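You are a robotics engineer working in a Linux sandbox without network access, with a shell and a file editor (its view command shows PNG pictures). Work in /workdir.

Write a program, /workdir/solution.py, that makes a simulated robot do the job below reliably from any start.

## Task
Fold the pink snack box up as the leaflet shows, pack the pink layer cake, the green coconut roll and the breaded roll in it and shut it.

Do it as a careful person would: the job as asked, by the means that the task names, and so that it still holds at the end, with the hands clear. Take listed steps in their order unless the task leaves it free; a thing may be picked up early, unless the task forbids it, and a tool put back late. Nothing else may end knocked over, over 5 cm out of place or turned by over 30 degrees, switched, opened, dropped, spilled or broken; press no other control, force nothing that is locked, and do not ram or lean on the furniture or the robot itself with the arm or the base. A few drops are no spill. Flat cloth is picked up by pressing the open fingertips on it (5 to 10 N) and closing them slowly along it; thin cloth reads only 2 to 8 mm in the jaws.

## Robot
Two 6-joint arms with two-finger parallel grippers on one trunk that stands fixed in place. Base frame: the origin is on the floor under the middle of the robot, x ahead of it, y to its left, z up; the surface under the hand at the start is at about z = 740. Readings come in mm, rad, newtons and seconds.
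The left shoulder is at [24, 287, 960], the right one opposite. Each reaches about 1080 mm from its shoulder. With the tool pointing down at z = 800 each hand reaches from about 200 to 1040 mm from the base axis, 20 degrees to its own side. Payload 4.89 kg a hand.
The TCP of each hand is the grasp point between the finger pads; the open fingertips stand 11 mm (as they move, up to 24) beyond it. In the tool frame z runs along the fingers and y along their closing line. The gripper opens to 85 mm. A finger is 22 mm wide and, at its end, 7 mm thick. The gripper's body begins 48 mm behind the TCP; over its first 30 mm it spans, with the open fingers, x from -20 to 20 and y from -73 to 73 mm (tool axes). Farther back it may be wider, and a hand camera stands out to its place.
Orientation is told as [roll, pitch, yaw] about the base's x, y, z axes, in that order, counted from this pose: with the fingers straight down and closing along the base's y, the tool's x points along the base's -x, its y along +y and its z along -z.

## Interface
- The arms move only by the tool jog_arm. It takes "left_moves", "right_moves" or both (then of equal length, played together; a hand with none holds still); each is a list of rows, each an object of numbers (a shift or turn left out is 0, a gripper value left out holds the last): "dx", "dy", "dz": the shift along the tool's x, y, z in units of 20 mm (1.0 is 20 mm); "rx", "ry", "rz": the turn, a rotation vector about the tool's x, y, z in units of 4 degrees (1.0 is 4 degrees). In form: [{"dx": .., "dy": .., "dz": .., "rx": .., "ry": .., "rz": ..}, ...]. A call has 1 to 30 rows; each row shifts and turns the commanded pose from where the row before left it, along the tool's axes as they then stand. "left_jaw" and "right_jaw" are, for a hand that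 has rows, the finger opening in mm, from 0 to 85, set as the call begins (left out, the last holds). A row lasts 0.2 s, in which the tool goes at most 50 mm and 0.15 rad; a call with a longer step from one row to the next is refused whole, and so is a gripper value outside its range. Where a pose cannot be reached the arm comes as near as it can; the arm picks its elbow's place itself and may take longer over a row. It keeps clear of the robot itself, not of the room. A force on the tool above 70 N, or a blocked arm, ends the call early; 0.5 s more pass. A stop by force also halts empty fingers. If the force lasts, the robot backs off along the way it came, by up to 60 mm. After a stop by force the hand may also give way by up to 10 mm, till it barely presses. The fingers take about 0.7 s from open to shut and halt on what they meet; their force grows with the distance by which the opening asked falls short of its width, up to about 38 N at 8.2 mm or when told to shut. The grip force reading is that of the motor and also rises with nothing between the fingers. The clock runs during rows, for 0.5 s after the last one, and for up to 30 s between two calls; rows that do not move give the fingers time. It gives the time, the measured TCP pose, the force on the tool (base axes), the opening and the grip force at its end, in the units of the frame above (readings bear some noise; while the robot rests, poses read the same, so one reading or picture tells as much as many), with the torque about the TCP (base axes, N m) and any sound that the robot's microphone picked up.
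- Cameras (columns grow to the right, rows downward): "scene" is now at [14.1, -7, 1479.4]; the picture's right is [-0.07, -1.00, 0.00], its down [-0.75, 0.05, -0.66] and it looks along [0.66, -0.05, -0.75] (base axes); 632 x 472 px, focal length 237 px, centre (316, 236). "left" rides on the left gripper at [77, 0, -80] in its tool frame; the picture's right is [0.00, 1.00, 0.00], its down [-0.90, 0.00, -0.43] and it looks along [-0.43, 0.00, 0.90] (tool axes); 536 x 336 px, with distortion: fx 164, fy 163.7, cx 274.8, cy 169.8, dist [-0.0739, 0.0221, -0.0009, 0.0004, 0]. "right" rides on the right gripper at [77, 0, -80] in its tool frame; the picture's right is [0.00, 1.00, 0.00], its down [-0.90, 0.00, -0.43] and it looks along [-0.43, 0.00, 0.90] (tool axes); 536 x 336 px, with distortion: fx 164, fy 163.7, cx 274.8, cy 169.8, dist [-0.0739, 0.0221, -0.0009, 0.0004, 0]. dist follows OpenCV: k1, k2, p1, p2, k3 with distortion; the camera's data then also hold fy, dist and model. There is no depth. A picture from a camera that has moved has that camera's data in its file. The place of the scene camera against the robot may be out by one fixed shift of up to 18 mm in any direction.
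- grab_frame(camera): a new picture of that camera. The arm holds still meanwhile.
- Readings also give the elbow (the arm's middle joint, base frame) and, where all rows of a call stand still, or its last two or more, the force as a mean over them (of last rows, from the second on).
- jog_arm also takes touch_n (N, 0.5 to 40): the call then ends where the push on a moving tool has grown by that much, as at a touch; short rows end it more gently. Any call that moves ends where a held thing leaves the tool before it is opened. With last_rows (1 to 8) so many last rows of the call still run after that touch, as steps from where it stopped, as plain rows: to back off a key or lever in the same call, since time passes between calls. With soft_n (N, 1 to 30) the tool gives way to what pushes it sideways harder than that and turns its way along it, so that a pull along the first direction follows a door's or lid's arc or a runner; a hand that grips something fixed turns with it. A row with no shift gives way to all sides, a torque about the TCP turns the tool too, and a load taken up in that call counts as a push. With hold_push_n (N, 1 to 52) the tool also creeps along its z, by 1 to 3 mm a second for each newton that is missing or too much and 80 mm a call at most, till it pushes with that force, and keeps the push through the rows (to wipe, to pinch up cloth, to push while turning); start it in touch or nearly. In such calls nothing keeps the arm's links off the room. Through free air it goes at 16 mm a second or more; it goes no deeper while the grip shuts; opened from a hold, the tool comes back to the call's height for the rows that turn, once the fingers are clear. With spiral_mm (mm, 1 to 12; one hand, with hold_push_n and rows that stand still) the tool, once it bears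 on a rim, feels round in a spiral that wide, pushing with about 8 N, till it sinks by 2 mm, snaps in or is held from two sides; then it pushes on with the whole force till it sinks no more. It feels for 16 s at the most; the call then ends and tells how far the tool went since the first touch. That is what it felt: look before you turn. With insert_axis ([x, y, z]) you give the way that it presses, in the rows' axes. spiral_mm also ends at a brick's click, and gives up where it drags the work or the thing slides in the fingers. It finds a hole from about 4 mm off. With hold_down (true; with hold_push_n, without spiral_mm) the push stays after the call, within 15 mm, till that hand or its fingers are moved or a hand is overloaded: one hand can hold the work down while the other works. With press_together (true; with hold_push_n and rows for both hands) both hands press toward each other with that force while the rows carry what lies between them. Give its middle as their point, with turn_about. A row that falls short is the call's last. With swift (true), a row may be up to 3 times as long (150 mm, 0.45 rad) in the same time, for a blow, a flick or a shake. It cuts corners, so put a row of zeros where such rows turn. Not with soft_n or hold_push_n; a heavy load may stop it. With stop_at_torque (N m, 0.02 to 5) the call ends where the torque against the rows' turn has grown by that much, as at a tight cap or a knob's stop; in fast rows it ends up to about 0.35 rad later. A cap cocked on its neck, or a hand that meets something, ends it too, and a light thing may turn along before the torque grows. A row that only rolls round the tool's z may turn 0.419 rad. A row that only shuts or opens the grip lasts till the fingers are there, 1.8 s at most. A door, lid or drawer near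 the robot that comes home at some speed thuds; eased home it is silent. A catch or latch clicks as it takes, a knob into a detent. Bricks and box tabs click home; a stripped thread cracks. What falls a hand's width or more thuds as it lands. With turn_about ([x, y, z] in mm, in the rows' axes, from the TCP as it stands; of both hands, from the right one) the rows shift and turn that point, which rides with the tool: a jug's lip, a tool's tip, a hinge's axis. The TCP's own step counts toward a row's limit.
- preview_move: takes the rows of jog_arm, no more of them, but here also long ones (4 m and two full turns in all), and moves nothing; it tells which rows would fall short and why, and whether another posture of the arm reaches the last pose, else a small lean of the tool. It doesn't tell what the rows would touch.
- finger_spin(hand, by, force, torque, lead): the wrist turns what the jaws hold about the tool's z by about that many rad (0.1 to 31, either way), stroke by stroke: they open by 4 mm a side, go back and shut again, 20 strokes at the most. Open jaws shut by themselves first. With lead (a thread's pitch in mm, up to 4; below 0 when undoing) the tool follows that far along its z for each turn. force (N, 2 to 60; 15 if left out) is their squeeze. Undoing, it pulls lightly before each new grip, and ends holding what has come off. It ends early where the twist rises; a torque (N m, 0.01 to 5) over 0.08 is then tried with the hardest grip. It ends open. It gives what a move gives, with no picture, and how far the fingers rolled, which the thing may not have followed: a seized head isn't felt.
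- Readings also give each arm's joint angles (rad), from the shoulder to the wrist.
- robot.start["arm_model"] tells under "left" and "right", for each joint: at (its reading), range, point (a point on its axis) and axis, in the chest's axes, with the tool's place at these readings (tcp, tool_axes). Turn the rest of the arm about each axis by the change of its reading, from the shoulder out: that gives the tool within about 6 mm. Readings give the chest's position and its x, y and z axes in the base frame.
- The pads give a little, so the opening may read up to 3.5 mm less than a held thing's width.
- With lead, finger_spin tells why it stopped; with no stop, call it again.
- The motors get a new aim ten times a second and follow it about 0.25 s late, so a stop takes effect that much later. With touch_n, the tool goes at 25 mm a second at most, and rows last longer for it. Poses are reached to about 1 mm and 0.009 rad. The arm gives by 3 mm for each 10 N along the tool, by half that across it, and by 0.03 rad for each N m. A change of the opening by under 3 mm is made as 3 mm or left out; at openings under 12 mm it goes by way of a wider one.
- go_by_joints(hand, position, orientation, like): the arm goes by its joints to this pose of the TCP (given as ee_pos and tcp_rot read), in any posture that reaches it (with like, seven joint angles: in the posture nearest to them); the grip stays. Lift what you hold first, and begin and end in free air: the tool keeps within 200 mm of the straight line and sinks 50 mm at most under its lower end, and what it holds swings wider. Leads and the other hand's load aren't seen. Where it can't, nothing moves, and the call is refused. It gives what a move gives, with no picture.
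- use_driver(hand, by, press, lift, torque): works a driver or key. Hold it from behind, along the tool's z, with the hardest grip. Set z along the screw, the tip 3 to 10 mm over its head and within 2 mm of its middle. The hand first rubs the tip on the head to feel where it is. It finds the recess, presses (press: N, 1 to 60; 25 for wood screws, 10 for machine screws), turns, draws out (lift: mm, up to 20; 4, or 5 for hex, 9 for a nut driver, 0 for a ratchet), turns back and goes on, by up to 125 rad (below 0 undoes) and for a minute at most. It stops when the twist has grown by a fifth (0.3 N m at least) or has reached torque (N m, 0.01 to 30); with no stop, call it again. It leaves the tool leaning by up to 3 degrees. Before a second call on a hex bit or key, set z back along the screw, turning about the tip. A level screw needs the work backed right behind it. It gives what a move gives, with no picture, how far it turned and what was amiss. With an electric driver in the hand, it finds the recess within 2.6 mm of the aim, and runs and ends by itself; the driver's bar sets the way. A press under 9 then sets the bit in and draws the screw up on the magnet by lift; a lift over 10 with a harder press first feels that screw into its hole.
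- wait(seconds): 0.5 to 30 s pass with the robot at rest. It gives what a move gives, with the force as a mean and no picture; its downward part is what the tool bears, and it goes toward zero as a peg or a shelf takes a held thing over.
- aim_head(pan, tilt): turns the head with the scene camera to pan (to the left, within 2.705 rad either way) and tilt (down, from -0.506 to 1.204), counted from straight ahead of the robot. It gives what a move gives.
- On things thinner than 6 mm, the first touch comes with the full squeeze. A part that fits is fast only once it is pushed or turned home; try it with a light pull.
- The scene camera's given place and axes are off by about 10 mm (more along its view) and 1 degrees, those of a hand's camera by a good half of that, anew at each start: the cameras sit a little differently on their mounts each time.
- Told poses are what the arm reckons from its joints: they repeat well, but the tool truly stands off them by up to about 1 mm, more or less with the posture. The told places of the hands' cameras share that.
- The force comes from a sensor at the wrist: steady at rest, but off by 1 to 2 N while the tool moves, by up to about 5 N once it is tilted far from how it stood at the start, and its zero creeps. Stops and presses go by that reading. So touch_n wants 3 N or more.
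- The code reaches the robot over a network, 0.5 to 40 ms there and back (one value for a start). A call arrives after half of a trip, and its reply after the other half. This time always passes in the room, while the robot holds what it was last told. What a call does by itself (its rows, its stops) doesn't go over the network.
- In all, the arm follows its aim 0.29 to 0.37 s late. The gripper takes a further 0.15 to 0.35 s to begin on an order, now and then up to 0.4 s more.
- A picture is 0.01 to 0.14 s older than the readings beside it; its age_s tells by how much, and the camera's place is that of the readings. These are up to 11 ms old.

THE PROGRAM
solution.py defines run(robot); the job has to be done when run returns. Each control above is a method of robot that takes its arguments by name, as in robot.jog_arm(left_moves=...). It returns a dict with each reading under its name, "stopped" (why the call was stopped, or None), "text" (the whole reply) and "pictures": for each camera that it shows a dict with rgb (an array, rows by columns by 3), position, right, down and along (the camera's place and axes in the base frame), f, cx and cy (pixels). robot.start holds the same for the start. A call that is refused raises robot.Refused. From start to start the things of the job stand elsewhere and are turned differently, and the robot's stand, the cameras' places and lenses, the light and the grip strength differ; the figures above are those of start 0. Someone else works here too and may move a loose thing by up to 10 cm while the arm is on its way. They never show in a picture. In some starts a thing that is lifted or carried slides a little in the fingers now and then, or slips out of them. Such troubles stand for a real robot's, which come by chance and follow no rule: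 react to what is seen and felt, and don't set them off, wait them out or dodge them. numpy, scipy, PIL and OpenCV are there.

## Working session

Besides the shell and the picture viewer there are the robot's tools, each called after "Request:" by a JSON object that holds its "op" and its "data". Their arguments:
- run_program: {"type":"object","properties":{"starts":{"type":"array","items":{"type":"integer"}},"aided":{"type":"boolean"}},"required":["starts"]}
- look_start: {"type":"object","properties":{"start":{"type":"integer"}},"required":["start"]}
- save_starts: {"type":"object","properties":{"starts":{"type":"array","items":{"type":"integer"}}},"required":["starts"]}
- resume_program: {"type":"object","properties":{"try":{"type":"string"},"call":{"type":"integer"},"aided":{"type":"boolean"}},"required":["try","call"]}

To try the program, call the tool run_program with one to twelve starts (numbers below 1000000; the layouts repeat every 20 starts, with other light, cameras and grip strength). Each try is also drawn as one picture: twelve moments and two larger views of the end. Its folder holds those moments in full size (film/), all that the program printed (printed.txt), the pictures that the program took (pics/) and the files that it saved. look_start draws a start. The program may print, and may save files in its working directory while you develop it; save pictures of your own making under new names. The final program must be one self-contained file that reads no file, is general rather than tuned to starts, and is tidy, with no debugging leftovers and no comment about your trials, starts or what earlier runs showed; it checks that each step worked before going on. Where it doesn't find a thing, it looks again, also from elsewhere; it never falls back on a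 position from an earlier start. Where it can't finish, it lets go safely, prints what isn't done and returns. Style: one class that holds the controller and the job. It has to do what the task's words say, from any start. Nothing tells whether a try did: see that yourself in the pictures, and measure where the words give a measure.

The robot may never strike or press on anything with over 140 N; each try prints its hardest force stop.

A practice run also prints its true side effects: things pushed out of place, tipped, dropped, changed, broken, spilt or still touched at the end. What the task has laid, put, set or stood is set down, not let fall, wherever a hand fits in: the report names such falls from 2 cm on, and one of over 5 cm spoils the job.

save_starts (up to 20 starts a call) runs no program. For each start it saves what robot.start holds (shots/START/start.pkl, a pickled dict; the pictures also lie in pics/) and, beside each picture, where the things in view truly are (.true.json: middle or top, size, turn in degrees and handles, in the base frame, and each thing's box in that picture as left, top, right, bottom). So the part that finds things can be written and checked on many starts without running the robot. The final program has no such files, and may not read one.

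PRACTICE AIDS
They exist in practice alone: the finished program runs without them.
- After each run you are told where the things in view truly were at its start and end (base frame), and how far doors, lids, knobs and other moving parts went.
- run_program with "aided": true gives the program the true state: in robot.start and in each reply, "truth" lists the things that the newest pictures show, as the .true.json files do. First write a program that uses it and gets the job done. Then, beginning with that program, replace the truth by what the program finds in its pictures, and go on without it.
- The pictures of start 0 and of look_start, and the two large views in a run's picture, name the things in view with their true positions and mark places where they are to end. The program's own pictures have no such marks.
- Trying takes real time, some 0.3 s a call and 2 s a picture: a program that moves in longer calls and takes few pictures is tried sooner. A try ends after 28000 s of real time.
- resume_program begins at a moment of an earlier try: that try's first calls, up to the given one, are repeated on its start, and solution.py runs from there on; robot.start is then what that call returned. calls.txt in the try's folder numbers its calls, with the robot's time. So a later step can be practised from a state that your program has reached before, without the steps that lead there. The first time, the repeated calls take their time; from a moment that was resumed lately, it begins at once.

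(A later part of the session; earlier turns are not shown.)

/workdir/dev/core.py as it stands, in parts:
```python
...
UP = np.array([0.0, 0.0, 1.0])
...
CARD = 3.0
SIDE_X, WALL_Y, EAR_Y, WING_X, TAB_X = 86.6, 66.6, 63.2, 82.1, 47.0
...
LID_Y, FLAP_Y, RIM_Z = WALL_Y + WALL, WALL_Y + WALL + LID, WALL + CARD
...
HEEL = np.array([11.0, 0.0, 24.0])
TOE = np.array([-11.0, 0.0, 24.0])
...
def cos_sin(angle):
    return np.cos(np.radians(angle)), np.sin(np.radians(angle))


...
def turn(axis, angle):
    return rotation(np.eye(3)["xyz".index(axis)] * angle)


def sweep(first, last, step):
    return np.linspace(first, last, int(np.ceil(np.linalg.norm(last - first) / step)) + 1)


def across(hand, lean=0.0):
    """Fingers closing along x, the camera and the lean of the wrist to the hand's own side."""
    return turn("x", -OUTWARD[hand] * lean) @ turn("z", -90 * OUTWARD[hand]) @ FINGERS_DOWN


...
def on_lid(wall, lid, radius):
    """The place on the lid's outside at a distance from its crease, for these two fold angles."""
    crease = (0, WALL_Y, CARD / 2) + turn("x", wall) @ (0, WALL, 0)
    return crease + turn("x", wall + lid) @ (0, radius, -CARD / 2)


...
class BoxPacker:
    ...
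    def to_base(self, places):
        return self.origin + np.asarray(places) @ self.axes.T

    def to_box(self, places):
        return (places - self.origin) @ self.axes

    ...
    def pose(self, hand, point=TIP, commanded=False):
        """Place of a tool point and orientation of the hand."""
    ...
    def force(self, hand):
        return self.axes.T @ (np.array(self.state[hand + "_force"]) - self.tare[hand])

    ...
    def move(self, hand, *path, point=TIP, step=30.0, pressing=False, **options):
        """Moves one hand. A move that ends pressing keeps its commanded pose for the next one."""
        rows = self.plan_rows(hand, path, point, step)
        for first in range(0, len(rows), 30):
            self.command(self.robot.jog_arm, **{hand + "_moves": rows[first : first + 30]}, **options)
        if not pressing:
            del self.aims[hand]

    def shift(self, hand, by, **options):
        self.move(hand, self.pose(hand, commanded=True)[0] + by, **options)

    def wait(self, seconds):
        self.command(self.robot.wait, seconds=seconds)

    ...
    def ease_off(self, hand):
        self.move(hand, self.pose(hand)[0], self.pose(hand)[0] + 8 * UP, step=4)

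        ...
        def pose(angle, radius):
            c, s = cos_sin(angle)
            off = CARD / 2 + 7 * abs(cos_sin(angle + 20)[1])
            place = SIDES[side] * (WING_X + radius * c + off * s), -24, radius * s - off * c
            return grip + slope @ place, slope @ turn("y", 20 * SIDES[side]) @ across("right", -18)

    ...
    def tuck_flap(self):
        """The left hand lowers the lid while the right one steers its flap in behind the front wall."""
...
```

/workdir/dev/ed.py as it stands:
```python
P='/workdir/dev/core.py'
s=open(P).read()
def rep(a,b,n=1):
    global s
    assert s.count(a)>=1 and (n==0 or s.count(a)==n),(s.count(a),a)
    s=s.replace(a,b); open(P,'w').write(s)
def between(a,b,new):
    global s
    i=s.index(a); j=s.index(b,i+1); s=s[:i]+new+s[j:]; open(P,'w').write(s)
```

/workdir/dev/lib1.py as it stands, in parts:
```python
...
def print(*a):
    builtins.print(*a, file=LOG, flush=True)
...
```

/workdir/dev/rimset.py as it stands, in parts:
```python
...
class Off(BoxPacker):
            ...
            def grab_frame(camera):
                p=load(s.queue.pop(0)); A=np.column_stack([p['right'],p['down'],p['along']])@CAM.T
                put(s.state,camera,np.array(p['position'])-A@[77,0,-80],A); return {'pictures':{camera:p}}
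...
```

View /workdir/v/a.png

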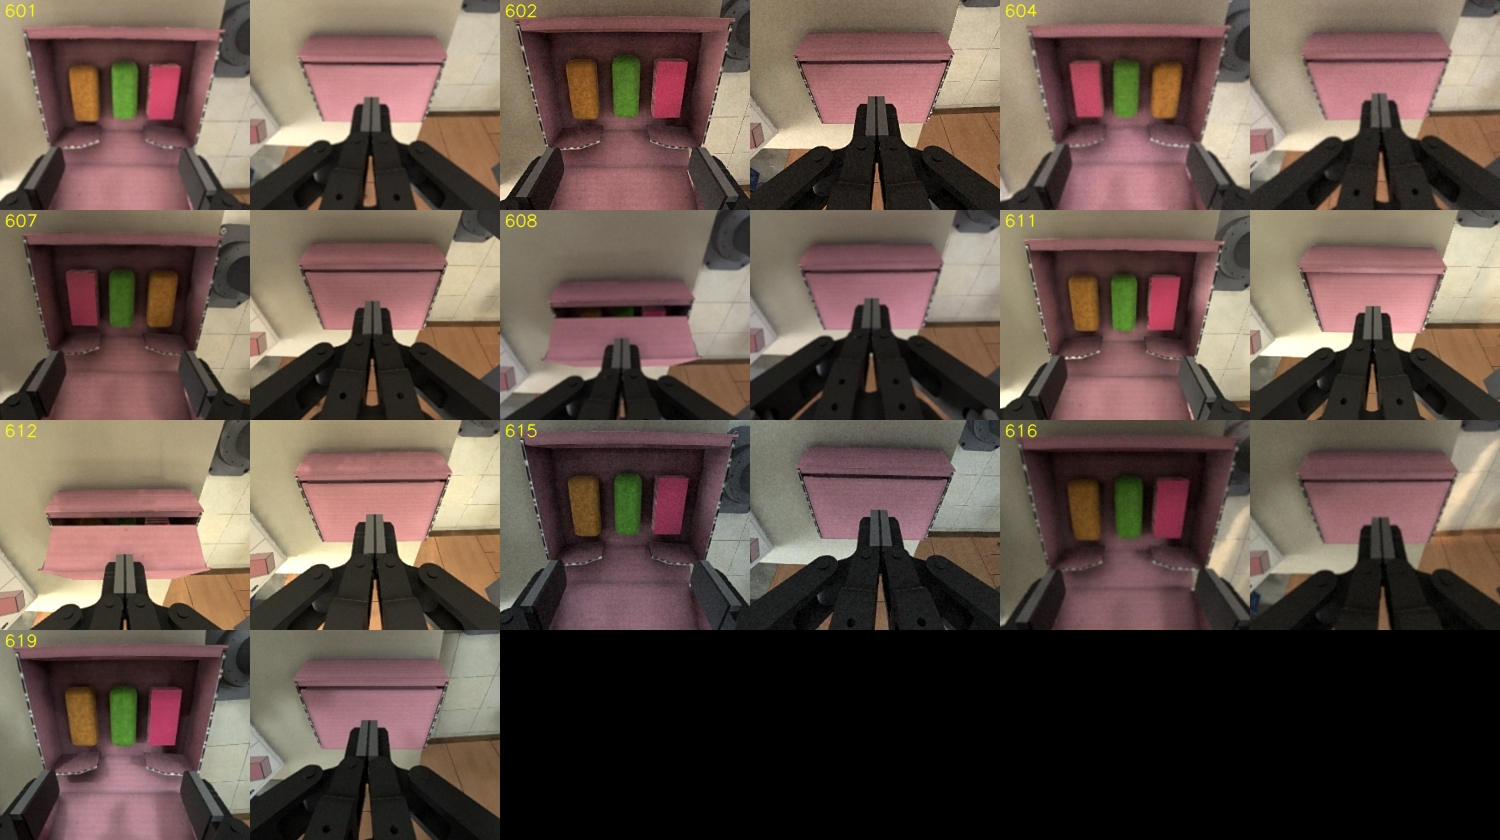

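```bash
cd /workdir && python - <<'E'
import cv2,numpy as np,glob
ims=[]
def add(f):
    im=cv2.imread(f)[30:330,80:470]; im=np.clip(im*1.25,0,255).astype(np.uint8)
    cv2.putText(im,f.split('start')[1][:3]+' '+f.split('/')[-1][:5],(4,16),0,0.55,(0,255,255),1,cv2.LINE_AA); ims.append(im)
for s in (608,612):
    p=sorted(glob.glob(f'runs/089_start{s}/pics/*.png'))
    for f in (p[-8],p[-6],p[-5],p[-2]): add(f)
p=sorted(glob.glob('runs/089_start616/pics/*.png')); add(p[-2])
for n in (145,153,164): add(f'runs/089_start619/pics/{n}_right.png')
cv2.imwrite('v/a.png',np.vstack([np.hstack(ims[i:i+4]) for i in range(0,12,4)]))
E
sed -n 115,126p runs/089_start619/calls.txt | tr '\n' ';'; echo; sed -n 115,126p runs/089_start616/calls.txt | tr '\n' ';'; echo; tail -68 runs/089_start608/calls.txt | sed 's/ s jog_arm//' | tr '\n' ';'; echo; tail -34 runs/089_start616/calls.txt | sed 's/ s jog_arm//' | tr '\n' ';'; echo; grep -h -A12 "== shut_lid" runs/081_start4{02,12,17}/log.txt | cut -c1-120 | grep -v "==" 
```

```text
115 235.8 s jog_arm;116 237.3 s jog_arm;117 237.3 s grab_frame;118 240.3 s jog_arm;119 244.7 s jog_arm;120 246.3 s jog_arm;121 247.3 s jog_arm;122 248.2 s jog_arm;123 249.0 s jog_arm;124 249.0 s grab_frame;125 251.0 s jog_arm;126 252.6 s jog_arm;
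115 249.2 s jog_arm;116 250.9 s jog_arm;117 250.9 s grab_frame;118 253.1 s jog_arm;119 254.8 s jog_arm;120 255.8 s wait;121 256.7 s jog_arm;122 259.6 s jog_arm;123 263.7 s jog_arm;124 265.2 s wait;125 269.9 s jog_arm;126 276.7 s jog_arm;
392 747.1;393 748.6;394 755.2;395 759.5;396 761.1;397 763.7;398 764.7;399 769.6;400 771.6;401 773.5;402 776.9;403 780.0;404 784.5 s wait;405 785.8;406 787.0;407 787.9;408 787.9 s grab_frame;409 789.3;410 790.8;411 792.2;412 794.7;413 795.5;414 796.4;415 797.8;416 797.9 s grab_frame;417 799.8;418 802.2;419 803.6;420 804.6;421 805.5;422 806.3;423 807.6;424 808.8;425 808.9 s grab_frame;426 810.9;427 812.2;428 818.8;429 823.1;430 824.7;431 827.4;432 828.4;433 833.3;434 835.3;435 837.2;436 840.6;437 843.7;438 848.2 s wait;439 849.5;440 850.7;441 851.6;442 851.6 s grab_frame;443 852.9;444 854.4;445 855.4;446 856.7;447 857.7;448 860.2;449 866.7 s wait;450 867.5;451 868.8;452 870.2;453 873.1;454 883.6 s wait;455 885.1;456 885.1 s grab_frame;457 886.5;458 888.0;459 888.8;
392 763.6;393 764.9;394 771.6;395 775.9;396 777.6;397 780.4;398 781.5;399 786.4;400 788.5;401 790.4;402 793.9;403 797.0;404 801.5 s wait;405 802.8;406 804.1;407 805.0;408 805.1 s grab_frame;409 806.6;410 808.1;411 809.2;412 810.5;413 811.6;414 814.1;415 820.6 s wait;416 821.5;417 822.9;418 824.4;419 827.4;420 838.0 s wait;421 839.5;422 839.5 s grab_frame;423 841.0;424 842.6;425 843.5;
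781  fit 59 r  err -0.3,-1.1,0.5 BW 39 LID 30/28 FLA 65/64
790  . rim 0.4,-69.7,49.4 L 1,1,-1 R 0,-1,15 
793  fit 60 l  err 0.7,-0.5,-0.4 BW 37/40 LID 33 FLA 51/64
807  . swung -0.2,28.3,79.6 L 0,2,2 R 0,-1,13 BW=91 LID=55
813  . low 0.1,43.9,62.8 L -0,2,3 R 1,0,0 LID=65
818  . push 0.6,-50.1,52.8 L -0,3,6 R 0,-4,6 LID=62 FLA=108
820  . lower 0.1,44.4,61.6 L -3,4,16 R 1,-5,6 LID=68 (594,70,-2)
822  . lean 0.6,-50.8,57.3 L -1,3,9 R 0,-3,2 LID=75
825  . shut 0.3,44.8,55.7 L -2,4,10 R 1,-4,2 BW=87 LID=84 FLA=105 FBE=93 NBE=93
833  . free 0.6,43.6,52.4 L -0,1,3 R 1,0,-0 LID=91 FLA=88
836  fit 61 r  err -0.9,-1.2,0.3 BW 81/88 LID 98/93 FLA 88/86
853  . press -0.6,-24.3,53.7 L 1,0,-1 R 1,0,0 LID=93 FLA=86
--
721  fit 59 r  err 0.3,-1.5,0.1 BW 38 LID 26/28 FLA 67/63
729  . rim 0.3,-69.2,48.4 L 0,0,-0 R 0,-1,14 (594,16,1)
731  fit 60 l  err -0.8,-0.4,0.2 BW 35/40 LID 35 FLA 50/63
745  . swung 0.6,29.4,81.3 L -2,2,3 R 1,-2,13 BW=87 LID=59
750  . low 0.5,44.5,64.0 L -0,2,3 R 1,2,-1 BW=91 LID=63
755  . push 0.5,-50.1,51.8 L -2,4,8 R -1,0,4 LID=58 FLA=106
757  . lower 0.5,45.0,60.6 L -2,2,9 R -1,0,4 LID=72
759  . lean 0.6,-50.3,56.5 L -1,3,8 R 0,-0,-0 
762  . shut 0.5,45.7,56.2 L -2,5,9 R -0,-2,-1 BW=87 LID=84 FLA=100 FBE=93 NBE=92
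769  . free 0.6,44.1,54.9 L -1,2,4 R 0,2,-1 LID=86 FLA=93
773  fit 61 r  err -0.3,-1.5,0.1 BW 83/87 LID 90/87 FLA 88/91
787  . press 0.1,-26.0,53.2 L 0,-0,1 R 0,2,-1 LID=92 FLA=88
--
729  fit 59 r  err 1.1,-3.3,-0.2 BW 39 LID 30/29 FLA 63/63
737  . rim 0.3,-69.2,49.0 L 1,-2,-1 R -0,-1,13 
739  fit 60 l  err 0.4,-2.3,0.1 BW 38/41 LID 34 FLA 50/63
754  . swung 0.2,28.4,81.3 L 2,-3,3 R -0,-2,12 BW=90 LID=56
759  . low 0.5,44.0,64.3 L 2,-1,4 R -1,-1,-1 LID=64 (592,39,-1)
764  . push 0.5,-50.0,53.0 L 1,0,7 R -1,-3,6 LID=61 FLA=106
766  . lower 0.6,43.6,60.6 L 1,-2,12 R -1,-3,6 LID=73 (593,39,-1)
768  . lean 0.4,-50.1,57.1 L 1,-1,10 R 0,-4,2 
771  . shut 0.8,44.9,56.6 L -0,0,12 R 0,-5,1 BW=87 LID=84 FLA=103 FBE=93 NBE=93
778  . free 0.8,43.6,53.8 L 2,-2,4 R -0,0,-1 LID=90 FLA=90
782  fit 61 r  err 0.1,-1.8,-0.6 BW 86/88 LID 91/90 FLA 88/89
797  . press 0.1,-24.8,52.7 L 2,-3,1 R -0,0,-1 LID=93 FLA=87
```

View /workdir/v/a.png

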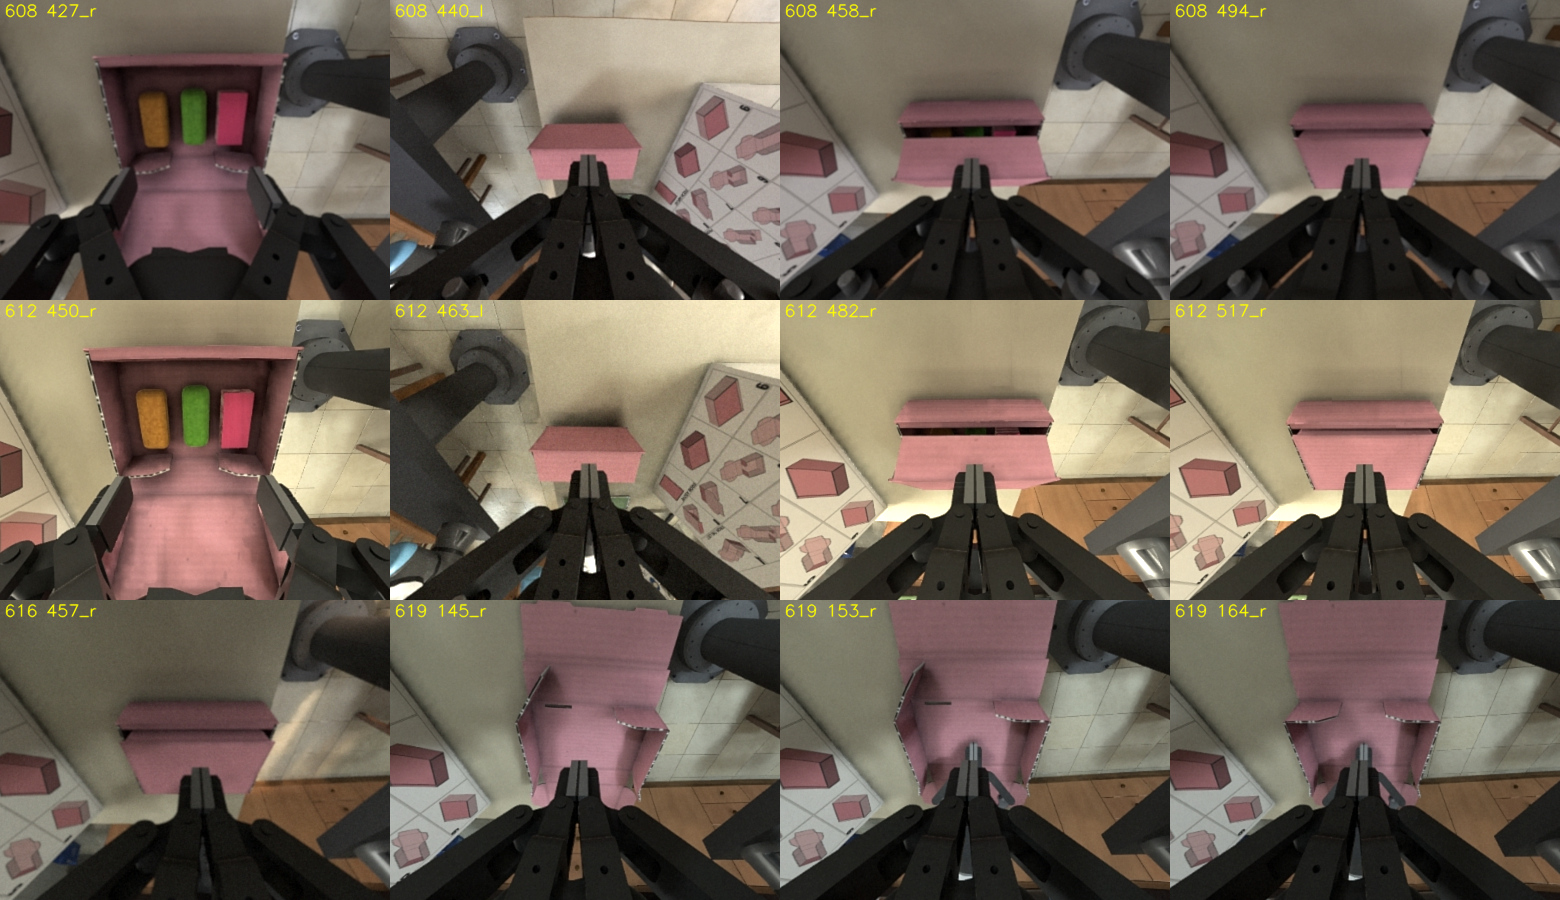

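```bash
cd /workdir && sed -n 96,112p runs/089_start619/calls.txt | tr '\n' ';'; echo; sed -n 124,133p runs/089_start619/calls.txt | tr '\n' ';'; cat > dev/peek.py <<'E'
def run(robot):
    s = robot.start
    print("STOPPED:", s["stopped"])
    for k in ("left_ee_pos", "left_force", "left_elbow", "right_ee_pos", "right_tcp_rot", "right_force", "right_wrist_torque", "right_elbow"):
        print(k, s[k])
    for c in ("scene", "right", "left"):
        robot.grab_frame(camera=c)
E
cp dev/peek.py solution.py
```

```text
96 191.8 s grab_frame;97 193.0 s jog_arm;98 194.6 s jog_arm;99 196.2 s jog_arm;100 202.1 s jog_arm;101 207.6 s wait;102 210.2 s jog_arm;103 214.8 s jog_arm;104 217.1 s jog_arm;105 218.8 s jog_arm;106 218.8 s grab_frame;107 220.8 s jog_arm;108 223.3 s jog_arm;109 226.8 s jog_arm;110 228.3 s jog_arm;111 229.7 s jog_arm;112 231.5 s jog_arm;
124 249.0 s grab_frame;125 251.0 s jog_arm;126 252.6 s jog_arm;127 258.4 s jog_arm;128 263.9 s wait;129 266.6 s jog_arm;130 271.2 s jog_arm;131 272.6 s jog_arm;132 274.3 s jog_arm;133 274.3 s grab_frame;
```

Request:
{"op": "resume_program", "data": {"try": "089_start608", "call": 402}}

```text
start 608: the program ran to its end; ended at 777 s after 3 calls; force stops 0; side effects: kue box roll is still touched; kue box lid is still touched; kue box flap is still touched; picture: runs/090_start608/film.png
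truly, at the start (base frame, mm): pink snack box middle [638.0, -8.0, 741.0], turned 8.0 degrees; pink layer cake middle [591.0, -257.0, 754.0], turned -95.0 degrees; pink snack box inside top [637.0, -6.0, 743.0], turned 8.0 degrees; green coconut roll middle [666.0, -258.0, 755.0], turned -91.0 degrees; breaded roll middle [741.0, -260.0, 755.0], turned -87.0 degrees; pink snack box lid middle [614.0, 169.0, 741.0], turned to -0.0 degrees (shut 90.0, open 0.0); pink snack box left lid wing middle [513.0, 158.0, 741.0], turned to 0.0 degrees (shut 90.0, open 0.0); pink snack box back wall middle [625.0, 83.0, 741.0], turned to -0.0 degrees (shut 90.0, open 0.0); pink snack box lid flap middle [602.0, 250.0, 741.0], turned to 0.0 degrees (shut 90.0, open 0.0); pink snack box left back ear middle [515.0, 67.0, 741.0], turned to 0.0 degrees (shut 90.0, open 0.0); pink snack box right lid wing middle [713.0, 185.0, 741.0], turned to 0.0 degrees (shut 90.0, open 0.0); pink snack box right back ear middle [736.0, 98.0, 741.0], turned to 0.0 degrees (shut 90.0, open 0.0); pink snack box left side middle [527.0, -23.0, 741.0], turned to -0.0 degrees (shut 90.0, open 0.0); steel cake dish middle [666.0, -258.0, 744.0], turned -91.0 degrees; pink snack box right side middle [748.0, 7.0, 741.0], turned to -0.0 degrees (shut 90.0, open 0.0); pink snack box left front ear middle [540.0, -115.0, 741.0], turned to -0.0 degrees (shut 90.0, open 0.0)
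truly, at the end (base frame, mm): pink snack box middle [597.0, 13.0, 741.0], turned 1.0 degrees; pink snack box lid flap middle [598.0, -36.0, 800.0], turned to 110.5 degrees (shut 90.0, open 0.0); pink snack box wall top middle [599.0, -50.0, 791.0], turned to 93.1 degrees (shut 90.0, open 0.0); pink snack box lid middle [597.0, 21.0, 806.0], turned to 77.5 degrees (shut 90.0, open 0.0); pink snack box front wall middle [599.0, -54.0, 767.0], turned to 89.5 degrees (shut 90.0, open 0.0); pink snack box inner wall middle [599.0, -47.0, 767.0], turned to 86.1 degrees (shut 90.0, open 0.0); pink snack box back wall middle [596.0, 80.0, 767.0], turned to 88.9 degrees (shut 90.0, open 0.0); pink snack box right lid wing middle [678.0, 15.0, 789.0], turned to 93.3 degrees (shut 90.0, open 0.0); pink snack box left lid wing middle [516.0, 12.0, 789.0], turned to 91.2 degrees (shut 90.0, open 0.0); pink snack box right side middle [684.0, 15.0, 767.0], turned to 90.0 degrees (shut 90.0, open 0.0); pink snack box left side middle [511.0, 11.0, 767.0], turned to 89.9 degrees (shut 90.0, open 0.0); steel cake dish middle [666.0, -258.0, 744.0], turned -91.0 degrees; leaflet middle [924.0, -10.0, 873.0], turned -90.0 degrees
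truly, parts that move: pink snack box lid turns from 90 (shut) to 0 (open) degrees: -0 at the start, -0 to 77.5 on the way, 77.5 at the end; pink snack box left lid wing turns from 90 (shut) to 0 (open) degrees: 0 at the start, 0 to 154.9 on the way, 91.2 at the end; pink snack box back wall turns from 90 (shut) to 0 (open) degrees: -0 at the start, -0 to 90.7 on the way, 88.9 at the end; pink snack box lid flap turns from 90 (shut) to 0 (open) degrees: 0 at the start, -1.7 to 111.1 on the way, 110.5 at the end; pink snack box left back ear turns from 90 (shut) to 0 (open) degrees: 0 at the start, -35 to 164.9 on the way, 96.4 at the end; pink snack box right lid wing turns from 90 (shut) to 0 (open) degrees: 0 at the start, 0 to 158.3 on the way, 93.3 at the end; pink snack box right back ear turns from 90 (shut) to 0 (open) degrees: 0 at the start, -27.9 to 161.2 on the way, 94.9 at the end; pink snack box left side turns from 90 (shut) to 0 (open) degrees: -0 at the start, -0.1 to 148.4 on the way, 89.9 at the end
STOPPED: None
left_ee_pos [596.6, 62.9, 823.3]
left_force [-1.7, 1.8, 9.1]
left_elbow [280.9, 378.9, 1320.9]
right_ee_pos [596.2, -55.3, 816.6]
right_tcp_rot [-0.003, -0.307, 1.583]
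right_force [-0.2, -5.3, 0.1]
right_wrist_torque [0.23, -0.01, 0.0]
right_elbow [273.9, -351.9, 1321.0]
```

```bash
cd /workdir && cp dev/solution_089.py solution.py; ls runs/090*/pics
```

```text
454_scene.json
454_scene.png
455_right.json
455_right.png
456_left.json
456_left.png
```

```bash
cd /workdir && cat > dev/tk <<'E'
#!/bin/bash
cd /workdir; { cat <<'P'
def run(robot):
    b = Dev(robot); b.spot = np.zeros(3)
    p, A = b.pose("right", TOE); R = A @ across("right").T; yaw = np.degrees(np.arctan2(R[1, 0], R[0, 0]))
    b.spot = np.array([*(p - turn("z", yaw) @ (0, -105, 0))[:2], yaw])
    A = across("left", 35); b.aims["left"] = b.to_base(on_lid(88, 57, 50) - A @ TOE), b.axes @ A
    b.holder = "left"; self = b
    def L(t):
        b.robot.grab_frame(camera="scene"); T = b.seen
        print(t, *['%s %.0f' % (SHORT[n], T[TN[n]]['now']) for n in ('back wall', 'lid', 'flap') if TN[n] in T], 'L', fmt(b.pose('left', HEEL)[0][1:], 1), fmt(b.force('left')[1:]), 'R', fmt(b.force('right')[1:]), 'wall y %.1f' % b.to_box(np.array(T[TN['front wall']]['centre'], float))[1] if TN['front wall'] in T else '')
P
sed 's/^/    /'; } | dev/mk
E
chmod +x dev/tk; dev/tk <<'E'
L("start")
self.move("left", on_lid(88, 68, 28), point=HEEL, step=3, pressing=True); L("low")
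self.move("right", (0, -50, 56), (0, -50, 50), point=TOE, step=3, pressing=True); L("push")
self.move("left", on_lid(85, 84, 28), point=HEEL, step=1, pressing=True); L("lower")
self.move("right", ((0, -50, 56), across("right", 18)), point=TOE, step=1, pressing=True); L("lean")
self.move("left", on_lid(85, 102, 28), on_lid(85, 92, 28), point=HEEL, step=1, pressing=True); L("shut")
self.move("right", (0, -50, 62), (0, -80, 62), point=TOE, step=3); L("out")
self.wait(4); L("free")
self.ease_off("left"); L("eased")
self.wait(2); L("later")
E
```

```text
(no output)
```

Request:
{"op": "resume_program", "data": {"try": "089_start608", "call": 397, "aided": true}}

```text
start 608: the program ran to its end; ended at 788 s after 19 calls; force stops 0; side effects: kue box lid is still touched; picture: runs/091_start608/film.png
truly, at the start (base frame, mm): pink snack box middle [638.0, -8.0, 741.0], turned 8.0 degrees; pink layer cake middle [591.0, -257.0, 754.0], turned -95.0 degrees; pink snack box inside top [637.0, -6.0, 743.0], turned 8.0 degrees; green coconut roll middle [666.0, -258.0, 755.0], turned -91.0 degrees; breaded roll middle [741.0, -260.0, 755.0], turned -87.0 degrees; pink snack box lid middle [614.0, 169.0, 741.0], turned to -0.0 degrees (shut 90.0, open 0.0); pink snack box left lid wing middle [513.0, 158.0, 741.0], turned to 0.0 degrees (shut 90.0, open 0.0); pink snack box back wall middle [625.0, 83.0, 741.0], turned to -0.0 degrees (shut 90.0, open 0.0); pink snack box lid flap middle [602.0, 250.0, 741.0], turned to 0.0 degrees (shut 90.0, open 0.0); pink snack box left back ear middle [515.0, 67.0, 741.0], turned to 0.0 degrees (shut 90.0, open 0.0); pink snack box right lid wing middle [713.0, 185.0, 741.0], turned to 0.0 degrees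 (shut 90.0, open 0.0); pink snack box right back ear middle [736.0, 98.0, 741.0], turned to 0.0 degrees (shut 90.0, open 0.0); pink snack box left side middle [527.0, -23.0, 741.0], turned to -0.0 degrees (shut 90.0, open 0.0); steel cake dish middle [666.0, -258.0, 744.0], turned -91.0 degrees; pink snack box right side middle [748.0, 7.0, 741.0], turned to -0.0 degrees (shut 90.0, open 0.0); pink snack box left front ear middle [540.0, -115.0, 741.0], turned to -0.0 degrees (shut 90.0, open 0.0)
truly, at the end (base frame, mm): pink snack box middle [597.0, 12.0, 741.0], turned 1.0 degrees; pink layer cake middle [549.0, 15.0, 753.0], turned -89.0 degrees; pink snack box inside top [597.0, 14.0, 743.0], turned 1.0 degrees; green coconut roll middle [594.0, 16.0, 754.0], turned -88.0 degrees; breaded roll middle [644.0, 20.0, 754.0], turned -89.0 degrees; pink snack box lid middle [597.0, 28.0, 822.0], turned to 63.8 degrees (shut 90.0, open 0.0); pink snack box wall top middle [599.0, -51.0, 791.0], turned to 93.1 degrees (shut 90.0, open 0.0); pink snack box lid flap middle [598.0, -42.0, 840.0], turned to 64.2 degrees (shut 90.0, open 0.0); pink snack box front wall middle [599.0, -54.0, 767.0], turned to 89.4 degrees (shut 90.0, open 0.0); pink snack box back wall middle [596.0, 80.0, 767.0], turned to 86.9 degrees (shut 90.0, open 0.0); pink snack box inner wall middle [598.0, -47.0, 767.0], turned to 86.1 degrees (shut 90.0, open 0.0); pink snack box left front ear middle [541.0, -52.0, 767.0], turned to 89.6 degrees (shut 90.0, open 0.0); pink snack box right back ear middle [654.0, 77.0, 766.0], turned to 90.6 degrees (shut 90.0, open 0.0); pink snack box right front ear middle [656.0, -50.0, 767.0], turned to 89.6 degrees (shut 90.0, open 0.0); pink snack box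 left back ear middle [537.0, 74.0, 767.0], turned to 90.5 degrees (shut 90.0, open 0.0); pink snack box right lid wing middle [678.0, 18.0, 807.0], turned to 93.3 degrees (shut 90.0, open 0.0)
truly, parts that move: pink snack box lid turns from 90 (shut) to 0 (open) degrees: -0 at the start, -0 to 79.7 on the way, 63.8 at the end; pink snack box left lid wing turns from 90 (shut) to 0 (open) degrees: 0 at the start, 0 to 154.9 on the way, 91.2 at the end; pink snack box back wall turns from 90 (shut) to 0 (open) degrees: -0 at the start, -0 to 90.7 on the way, 86.9 at the end; pink snack box lid flap turns from 90 (shut) to 0 (open) degrees: 0 at the start, -1.7 to 111.1 on the way, 64.2 at the end; pink snack box left back ear turns from 90 (shut) to 0 (open) degrees: 0 at the start, -35 to 164.9 on the way, 90.5 at the end; pink snack box right lid wing turns from 90 (shut) to 0 (open) degrees: 0 at the start, 0 to 158.3 on the way, 93.3 at the end; pink snack box right back ear turns from 90 (shut) to 0 (open) degrees: 0 at the start, -27.9 to 161.2 on the way, 90.6 at the end; pink snack box left side turns from 90 (shut) to 0 (open) degrees: -0 at the start, -0.1 to 148.4 on the way, 89.9 at the end
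start BW 91 LID 51 FLA 62 L 48.5,68.7 -1,3 R -1,-1 wall y -65.9
low BW 91 LID 58 FLA 62 L 45.6,65.1 -0,4 R -1,-1 wall y -66.9
push BW 91 LID 55 FLA 106 L 46.1,65.9 1,7 R -3,4 wall y -66.9
lower BW 91 LID 62 FLA 110 L 45.1,63.0 0,13 R -3,4 wall y -66.9
lean BW 90 LID 63 FLA 104 L 45.4,62.8 0,14 R -5,-0 wall y -66.9
shut BW 89 LID 78 FLA 110 L 45.4,57.2 2,9 R -5,0 wall y -66.9
out BW 89 LID 80 FLA 96 L 44.7,56.4 0,7 R -2,-0 wall y -66.9
free BW 89 LID 80 FLA 96 L 44.7,56.3 0,7 R -2,-0 wall y -66.9
eased BW 87 LID 64 FLA 64 L 47.1,64.3 -0,2 R -2,-0 wall y -66.9
later BW 87 LID 64 FLA 64 L 47.0,64.4 -0,2 R -2,-0 wall y -66.9
```

```bash
cd /workdir/dev && python - <<'E'
from ed import *
rep('''        self.move("right", (0, -50, 62), (0, -80, 62), point=TOE, step=3)
''','''        self.move("right", (0, -50, 62), (0, -80, 62), point=TOE, step=3)
        too_high = self.pose("left", HEEL)[0][2] - RIM_Z  # the arm gives way to the lid's spring
        self.shift("left", -min(too_high, 4) * UP, step=1, pressing=True)
''')
E
cd /workdir; dev/tk <<'E'
b.log = lambda t, *a: L(t)
b.tuck_flap(); L("eased")
self.wait(8); L("later")
E
```

```text
(no output)
```

Request:
{"op": "resume_program", "data": {"try": "089_start608", "call": 397, "aided": true}}

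```text
start 608: the program ran to its end; ended at 799 s after 20 calls; force stops 0; side effects: none; picture: runs/092_start608/film.png
truly, at the start (base frame, mm): pink snack box middle [638.0, -8.0, 741.0], turned 8.0 degrees; pink layer cake middle [591.0, -257.0, 754.0], turned -95.0 degrees; pink snack box inside top [637.0, -6.0, 743.0], turned 8.0 degrees; green coconut roll middle [666.0, -258.0, 755.0], turned -91.0 degrees; breaded roll middle [741.0, -260.0, 755.0], turned -87.0 degrees; pink snack box lid middle [614.0, 169.0, 741.0], turned to -0.0 degrees (shut 90.0, open 0.0); pink snack box left lid wing middle [513.0, 158.0, 741.0], turned to 0.0 degrees (shut 90.0, open 0.0); pink snack box back wall middle [625.0, 83.0, 741.0], turned to -0.0 degrees (shut 90.0, open 0.0); pink snack box lid flap middle [602.0, 250.0, 741.0], turned to 0.0 degrees (shut 90.0, open 0.0); pink snack box left back ear middle [515.0, 67.0, 741.0], turned to 0.0 degrees (shut 90.0, open 0.0); pink snack box right lid wing middle [713.0, 185.0, 741.0], turned to 0.0 degrees (shut 90.0, open 0.0); pink snack box right back ear middle [736.0, 98.0, 741.0], turned to 0.0 degrees (shut 90.0, open 0.0); pink snack box left side middle [527.0, -23.0, 741.0], turned to -0.0 degrees (shut 90.0, open 0.0); steel cake dish middle [666.0, -258.0, 744.0], turned -91.0 degrees; pink snack box right side middle [748.0, 7.0, 741.0], turned to -0.0 degrees (shut 90.0, open 0.0); pink snack box left front ear middle [540.0, -115.0, 741.0], turned to -0.0 degrees (shut 90.0, open 0.0)
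truly, at the end (base frame, mm): pink snack box wall top middle [599.0, -51.0, 791.0], turned to 93.1 degrees (shut 90.0, open 0.0); pink snack box lid middle [597.0, 20.0, 792.0], turned to 92.1 degrees (shut 90.0, open 0.0); pink snack box back wall middle [596.0, 81.0, 767.0], turned to 87.4 degrees (shut 90.0, open 0.0); pink snack box front wall middle [599.0, -54.0, 767.0], turned to 89.4 degrees (shut 90.0, open 0.0); pink snack box lid flap middle [598.0, -42.0, 772.0], turned to 87.5 degrees (shut 90.0, open 0.0); pink snack box inner wall middle [599.0, -47.0, 767.0], turned to 86.1 degrees (shut 90.0, open 0.0); pink snack box right lid wing middle [678.0, 19.0, 773.0], turned to 93.3 degrees (shut 90.0, open 0.0); pink snack box left lid wing middle [516.0, 15.0, 773.0], turned to 91.2 degrees (shut 90.0, open 0.0); pink snack box right side middle [684.0, 15.0, 767.0], turned to 90.0 degrees (shut 90.0, open 0.0); pink snack box left side middle [511.0, 11.0, 767.0], turned to 89.9 degrees (shut 90.0, open 0.0); steel cake dish middle [666.0, -258.0, 744.0], turned -91.0 degrees; leaflet middle [924.0, -10.0, 873.0], turned -90.0 degrees
truly, parts that move: pink snack box lid turns from 90 (shut) to 0 (open) degrees: -0 at the start, -0 to 92.1 on the way, 92.1 at the end; pink snack box left lid wing turns from 90 (shut) to 0 (open) degrees: 0 at the start, 0 to 91.2 on the way, 91.2 at the end; pink snack box back wall turns from 90 (shut) to 0 (open) degrees: -0 at the start, -0 to 90.7 on the way, 87.4 at the end; pink snack box lid flap turns from 90 (shut) to 0 (open) degrees: 0 at the start, 0 to 108.7 on the way, 87.5 at the end; pink snack box left back ear turns from 90 (shut) to 0 (open) degrees: 0 at the start, 0 to 96.4 on the way, 89.5 at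 the end; pink snack box right lid wing turns from 90 (shut) to 0 (open) degrees: 0 at the start, 0 to 93.3 on the way, 93.3 at the end; pink snack box right back ear turns from 90 (shut) to 0 (open) degrees: 0 at the start, 0 to 94.9 on the way, 89.4 at the end; pink snack box left side turns from 90 (shut) to 0 (open) degrees: -0 at the start, -0 to 89.9 on the way, 89.9 at the end
low BW 91 LID 58 FLA 62 L 45.1,65.1 0,4 R -1,-0 wall y -66.9
push BW 91 LID 55 FLA 105 L 45.9,66.1 2,6 R -2,5 wall y -66.9
lower BW 90 LID 64 FLA 109 L 45.6,62.2 1,13 R -2,4 wall y -66.9
lean BW 90 LID 64 FLA 105 L 45.2,62.2 1,13 R -4,2 wall y -66.9
shut BW 89 LID 78 FLA 108 L 45.2,57.0 2,9 R -5,2 wall y -66.9
free BW 88 LID 92 FLA 88 L 45.2,52.0 -1,5 R -3,-0 wall y -66.9
eased BW 87 LID 92 FLA 88 L 47.1,59.9 -1,1 R -2,-0 wall y -66.9
later BW 87 LID 92 FLA 88 L 47.1,59.9 -1,0 R -2,-0 wall y -66.9
```

```bash
cd /workdir && cp dev/peek.py solution.py
```

```text
(no output)
```

Request:
{"op": "resume_program", "data": {"try": "089_start619", "call": 109}}

```text
start 619: the program ran to its end; ended at 227 s after 3 calls; force stops 1, the hardest at 70 N; side effects: kue box is still touched; kue box right front ear is still touched; picture: runs/093_start619/film.png
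truly, at the start (base frame, mm): pink snack box middle [595.0, 19.0, 741.0], turned 2.0 degrees; pink layer cake middle [575.0, -220.0, 754.0], turned -97.0 degrees; pink snack box inside top [595.0, 21.0, 743.0], turned 2.0 degrees; green coconut roll middle [650.0, -224.0, 755.0], turned -93.0 degrees; breaded roll middle [725.0, -228.0, 755.0], turned -89.0 degrees; pink snack box back wall middle [591.0, 111.0, 741.0], turned to -0.0 degrees (shut 90.0, open 0.0); pink snack box left back ear middle [480.0, 106.0, 741.0], turned to 0.0 degrees (shut 90.0, open 0.0); pink snack box lid middle [588.0, 198.0, 741.0], turned to -0.0 degrees (shut 90.0, open 0.0); pink snack box left lid wing middle [487.0, 196.0, 741.0], turned to 0.0 degrees (shut 90.0, open 0.0); pink snack box left side middle [483.0, 15.0, 741.0], turned to -0.0 degrees (shut 90.0, open 0.0); square bamboo tray middle [638.0, -480.0, 751.0], turned -90.0 degrees; pink snack box right back ear middle [703.0, 115.0, 741.0], turned to 0.0 degrees (shut 90.0, open 0.0); pink snack box right lid wing middle [688.0, 205.0, 741.0], turned to 0.0 degrees (shut 90.0, open 0.0); pink snack box right side middle [707.0, 24.0, 741.0], turned to -0.0 degrees (shut 90.0, open 0.0); pink snack box lid flap middle [584.0, 279.0, 741.0], turned to 0.0 degrees (shut 90.0, open 0.0); pink snack box front wall middle [599.0, -72.0, 741.0], turned to -0.0 degrees (shut 90.0, open 0.0)
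truly, at the end (base frame, mm): pink snack box middle [583.0, 52.0, 741.0], turned -5.0 degrees; pink layer cake middle [575.0, -220.0, 754.0], turned -97.0 degrees; pink snack box inside top [583.0, 53.0, 743.0], turned -5.0 degrees; green coconut roll middle [650.0, -224.0, 755.0], turned -93.0 degrees; breaded roll middle [725.0, -228.0, 755.0], turned -89.0 degrees; pink snack box right front ear middle [642.0, -38.0, 766.0], turned to 43.0 degrees (shut 90.0, open 0.0); pink snack box back wall middle [590.0, 143.0, 742.0], turned to 0.0 degrees (shut 90.0, open 0.0); pink snack box right side middle [669.0, 44.0, 767.0], turned to 90.4 degrees (shut 90.0, open 0.0); pink snack box front wall middle [575.0, -40.0, 742.0], turned to 0.0 degrees (shut 90.0, open 0.0); pink snack box wall top middle [573.0, -68.0, 742.0], turned to 1.0 degrees (shut 90.0, open 0.0); pink snack box left side middle [496.0, 59.0, 767.0], turned to 88.3 degrees (shut 90.0, open 0.0); pink snack box inner wall middle [570.0, -96.0, 742.0], turned to -0.0 degrees (shut 90.0, open 0.0); pink snack box left front ear middle [519.0, -8.0, 767.0], turned to 87.8 degrees (shut 90.0, open 0.0); pink snack box right back ear middle [682.0, 134.0, 767.0], turned to -12.9 degrees (shut 90.0, open 0.0); pink snack box left back ear middle [494.0, 149.0, 766.0], turned to -18.6 degrees (shut 90.0, open 0.0); pink snack box lid middle [597.0, 229.0, 742.0], turned to -0.0 degrees (shut 90.0, open 0.0)
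truly, parts that move: pink snack box back wall turns from 90 (shut) to 0 (open) degrees: -0 at the start, -0 to -0 on the way, 0 at the end; pink snack box left back ear turns from 90 (shut) to 0 (open) degrees: 0 at the start, -38.3 to 0 on the way, -18.6 at the end; pink snack box lid turns from 90 (shut) to 0 (open) degrees: -0 at the start, -0 to -0 on the way, -0 at the end; pink snack box left lid wing turns from 90 (shut) to 0 (open) degrees: 0 at the start, 0 to 0 on the way, 0 at the end; pink snack box left side turns from 90 (shut) to 0 (open) degrees: -0 at the start, -0.1 to 149.1 on the way, 88.3 at the end; pink snack box right back ear turns from 90 (shut) to 0 (open) degrees: 0 at the start, -27.9 to 0 on the way, -12.9 at the end; pink snack box right lid wing turns from 90 (shut) to 0 (open) degrees: 0 at the start, 0 to 0 on the way, -0 at the end; pink snack box right side turns from 90 (shut) to 0 (open) degrees: -0 at the start, -0 to 146.7 on the way, 90.4 at the end
STOPPED: stopped in row 16 (left hand): the force on the tool passed its limit at 70 N (the readings are from after the stop); the commanded pose is now the measured one
left_ee_pos [589.1, 71.6, 768.4]
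left_force [-1.9, 2.5, 9.4]
left_elbow [323.9, 384.9, 1291.0]
right_ee_pos [652.6, -50.4, 778.8]
right_tcp_rot [-0.01, 0.003, 1.557]
right_force [0.2, -0.8, -0.6]
right_wrist_torque [0.03, 0.0, 0.0]
right_elbow [324.1, -311.1, 1274.9]
```

```bash
cd /workdir && cp dev/solution_089.py solution.py; python - <<'E'
import cv2,glob,numpy as np
d=sorted(glob.glob('runs/09*_start619'))[-1]
ims=[cv2.resize(cv2.imread(f)[:336,:536],None,fx=1.5,fy=1.5,interpolation=cv2.INTER_CUBIC) for f in [*glob.glob(d+'/pics/*_right.png'),*glob.glob(d+'/pics/*_left.png'),'runs/089_start619/pics/133_right.png']]
s=cv2.imread(glob.glob(d+'/pics/*_scene.png')[0]); ims.append(cv2.resize(s[130:298,170:438],(804,504),interpolation=cv2.INTER_CUBIC))
cv2.imwrite('v/a.png',np.clip(np.vstack([np.hstack(ims[:2]),np.hstack(ims[2:])])*1.4,0,255))
E
```

```text
[ WARN:0@0.089] global loadsave.cpp:1063 imwrite_ Unsupported depth image for selected encoder is fallbacked to CV_8U.
```

View /workdir/v/a.png

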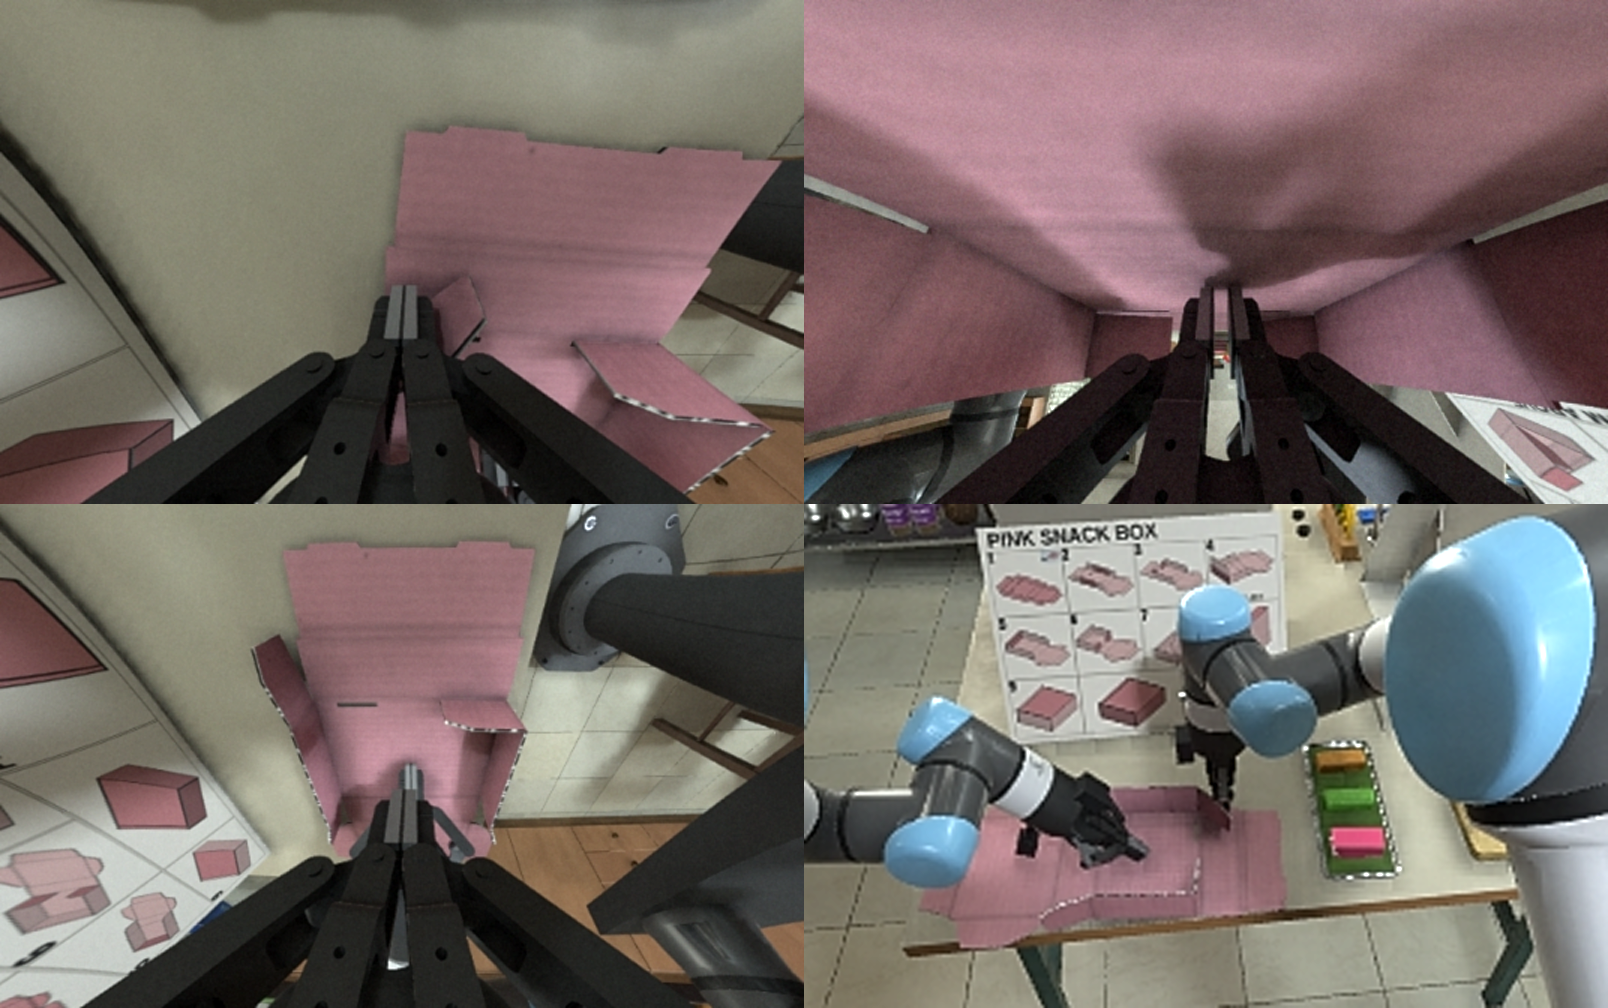

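```bash
cd /workdir && dev/mk <<'E'
def run(robot):
    b = Dev(robot); b.spot = np.zeros(3)
    def place(a):
        c, s = cos_sin(a); off = CARD / 2 + 10.5 * abs(c) + 11 * abs(s)
        return np.array([SIDE_X - 36 * s + off * c, -(EAR_Y + 36 * c + off * s), 12])
    p, A = b.pose("right"); R = A @ across("right").T; yaw = np.degrees(np.arctan2(R[1, 0], R[0, 0]))
    b.spot = np.array([*(p - turn("z", yaw) @ place(-30))[:2], yaw])
    print("start L", fmt(b.force("left")))
    S = sweep(-15, 156, 7)
    for i in range(0, len(S), 2):
        try: b.move("right", *map(place, S[i:i + 2]), pressing=True)
        except Setback as e: print(e); return
        print("%.0f" % S[i:i + 2][-1], "L", fmt(b.force("left")), "R", fmt(b.force("right")), fmt(b.pose("left", HEEL)[0], 1))
E
```

```text
(no output)
```

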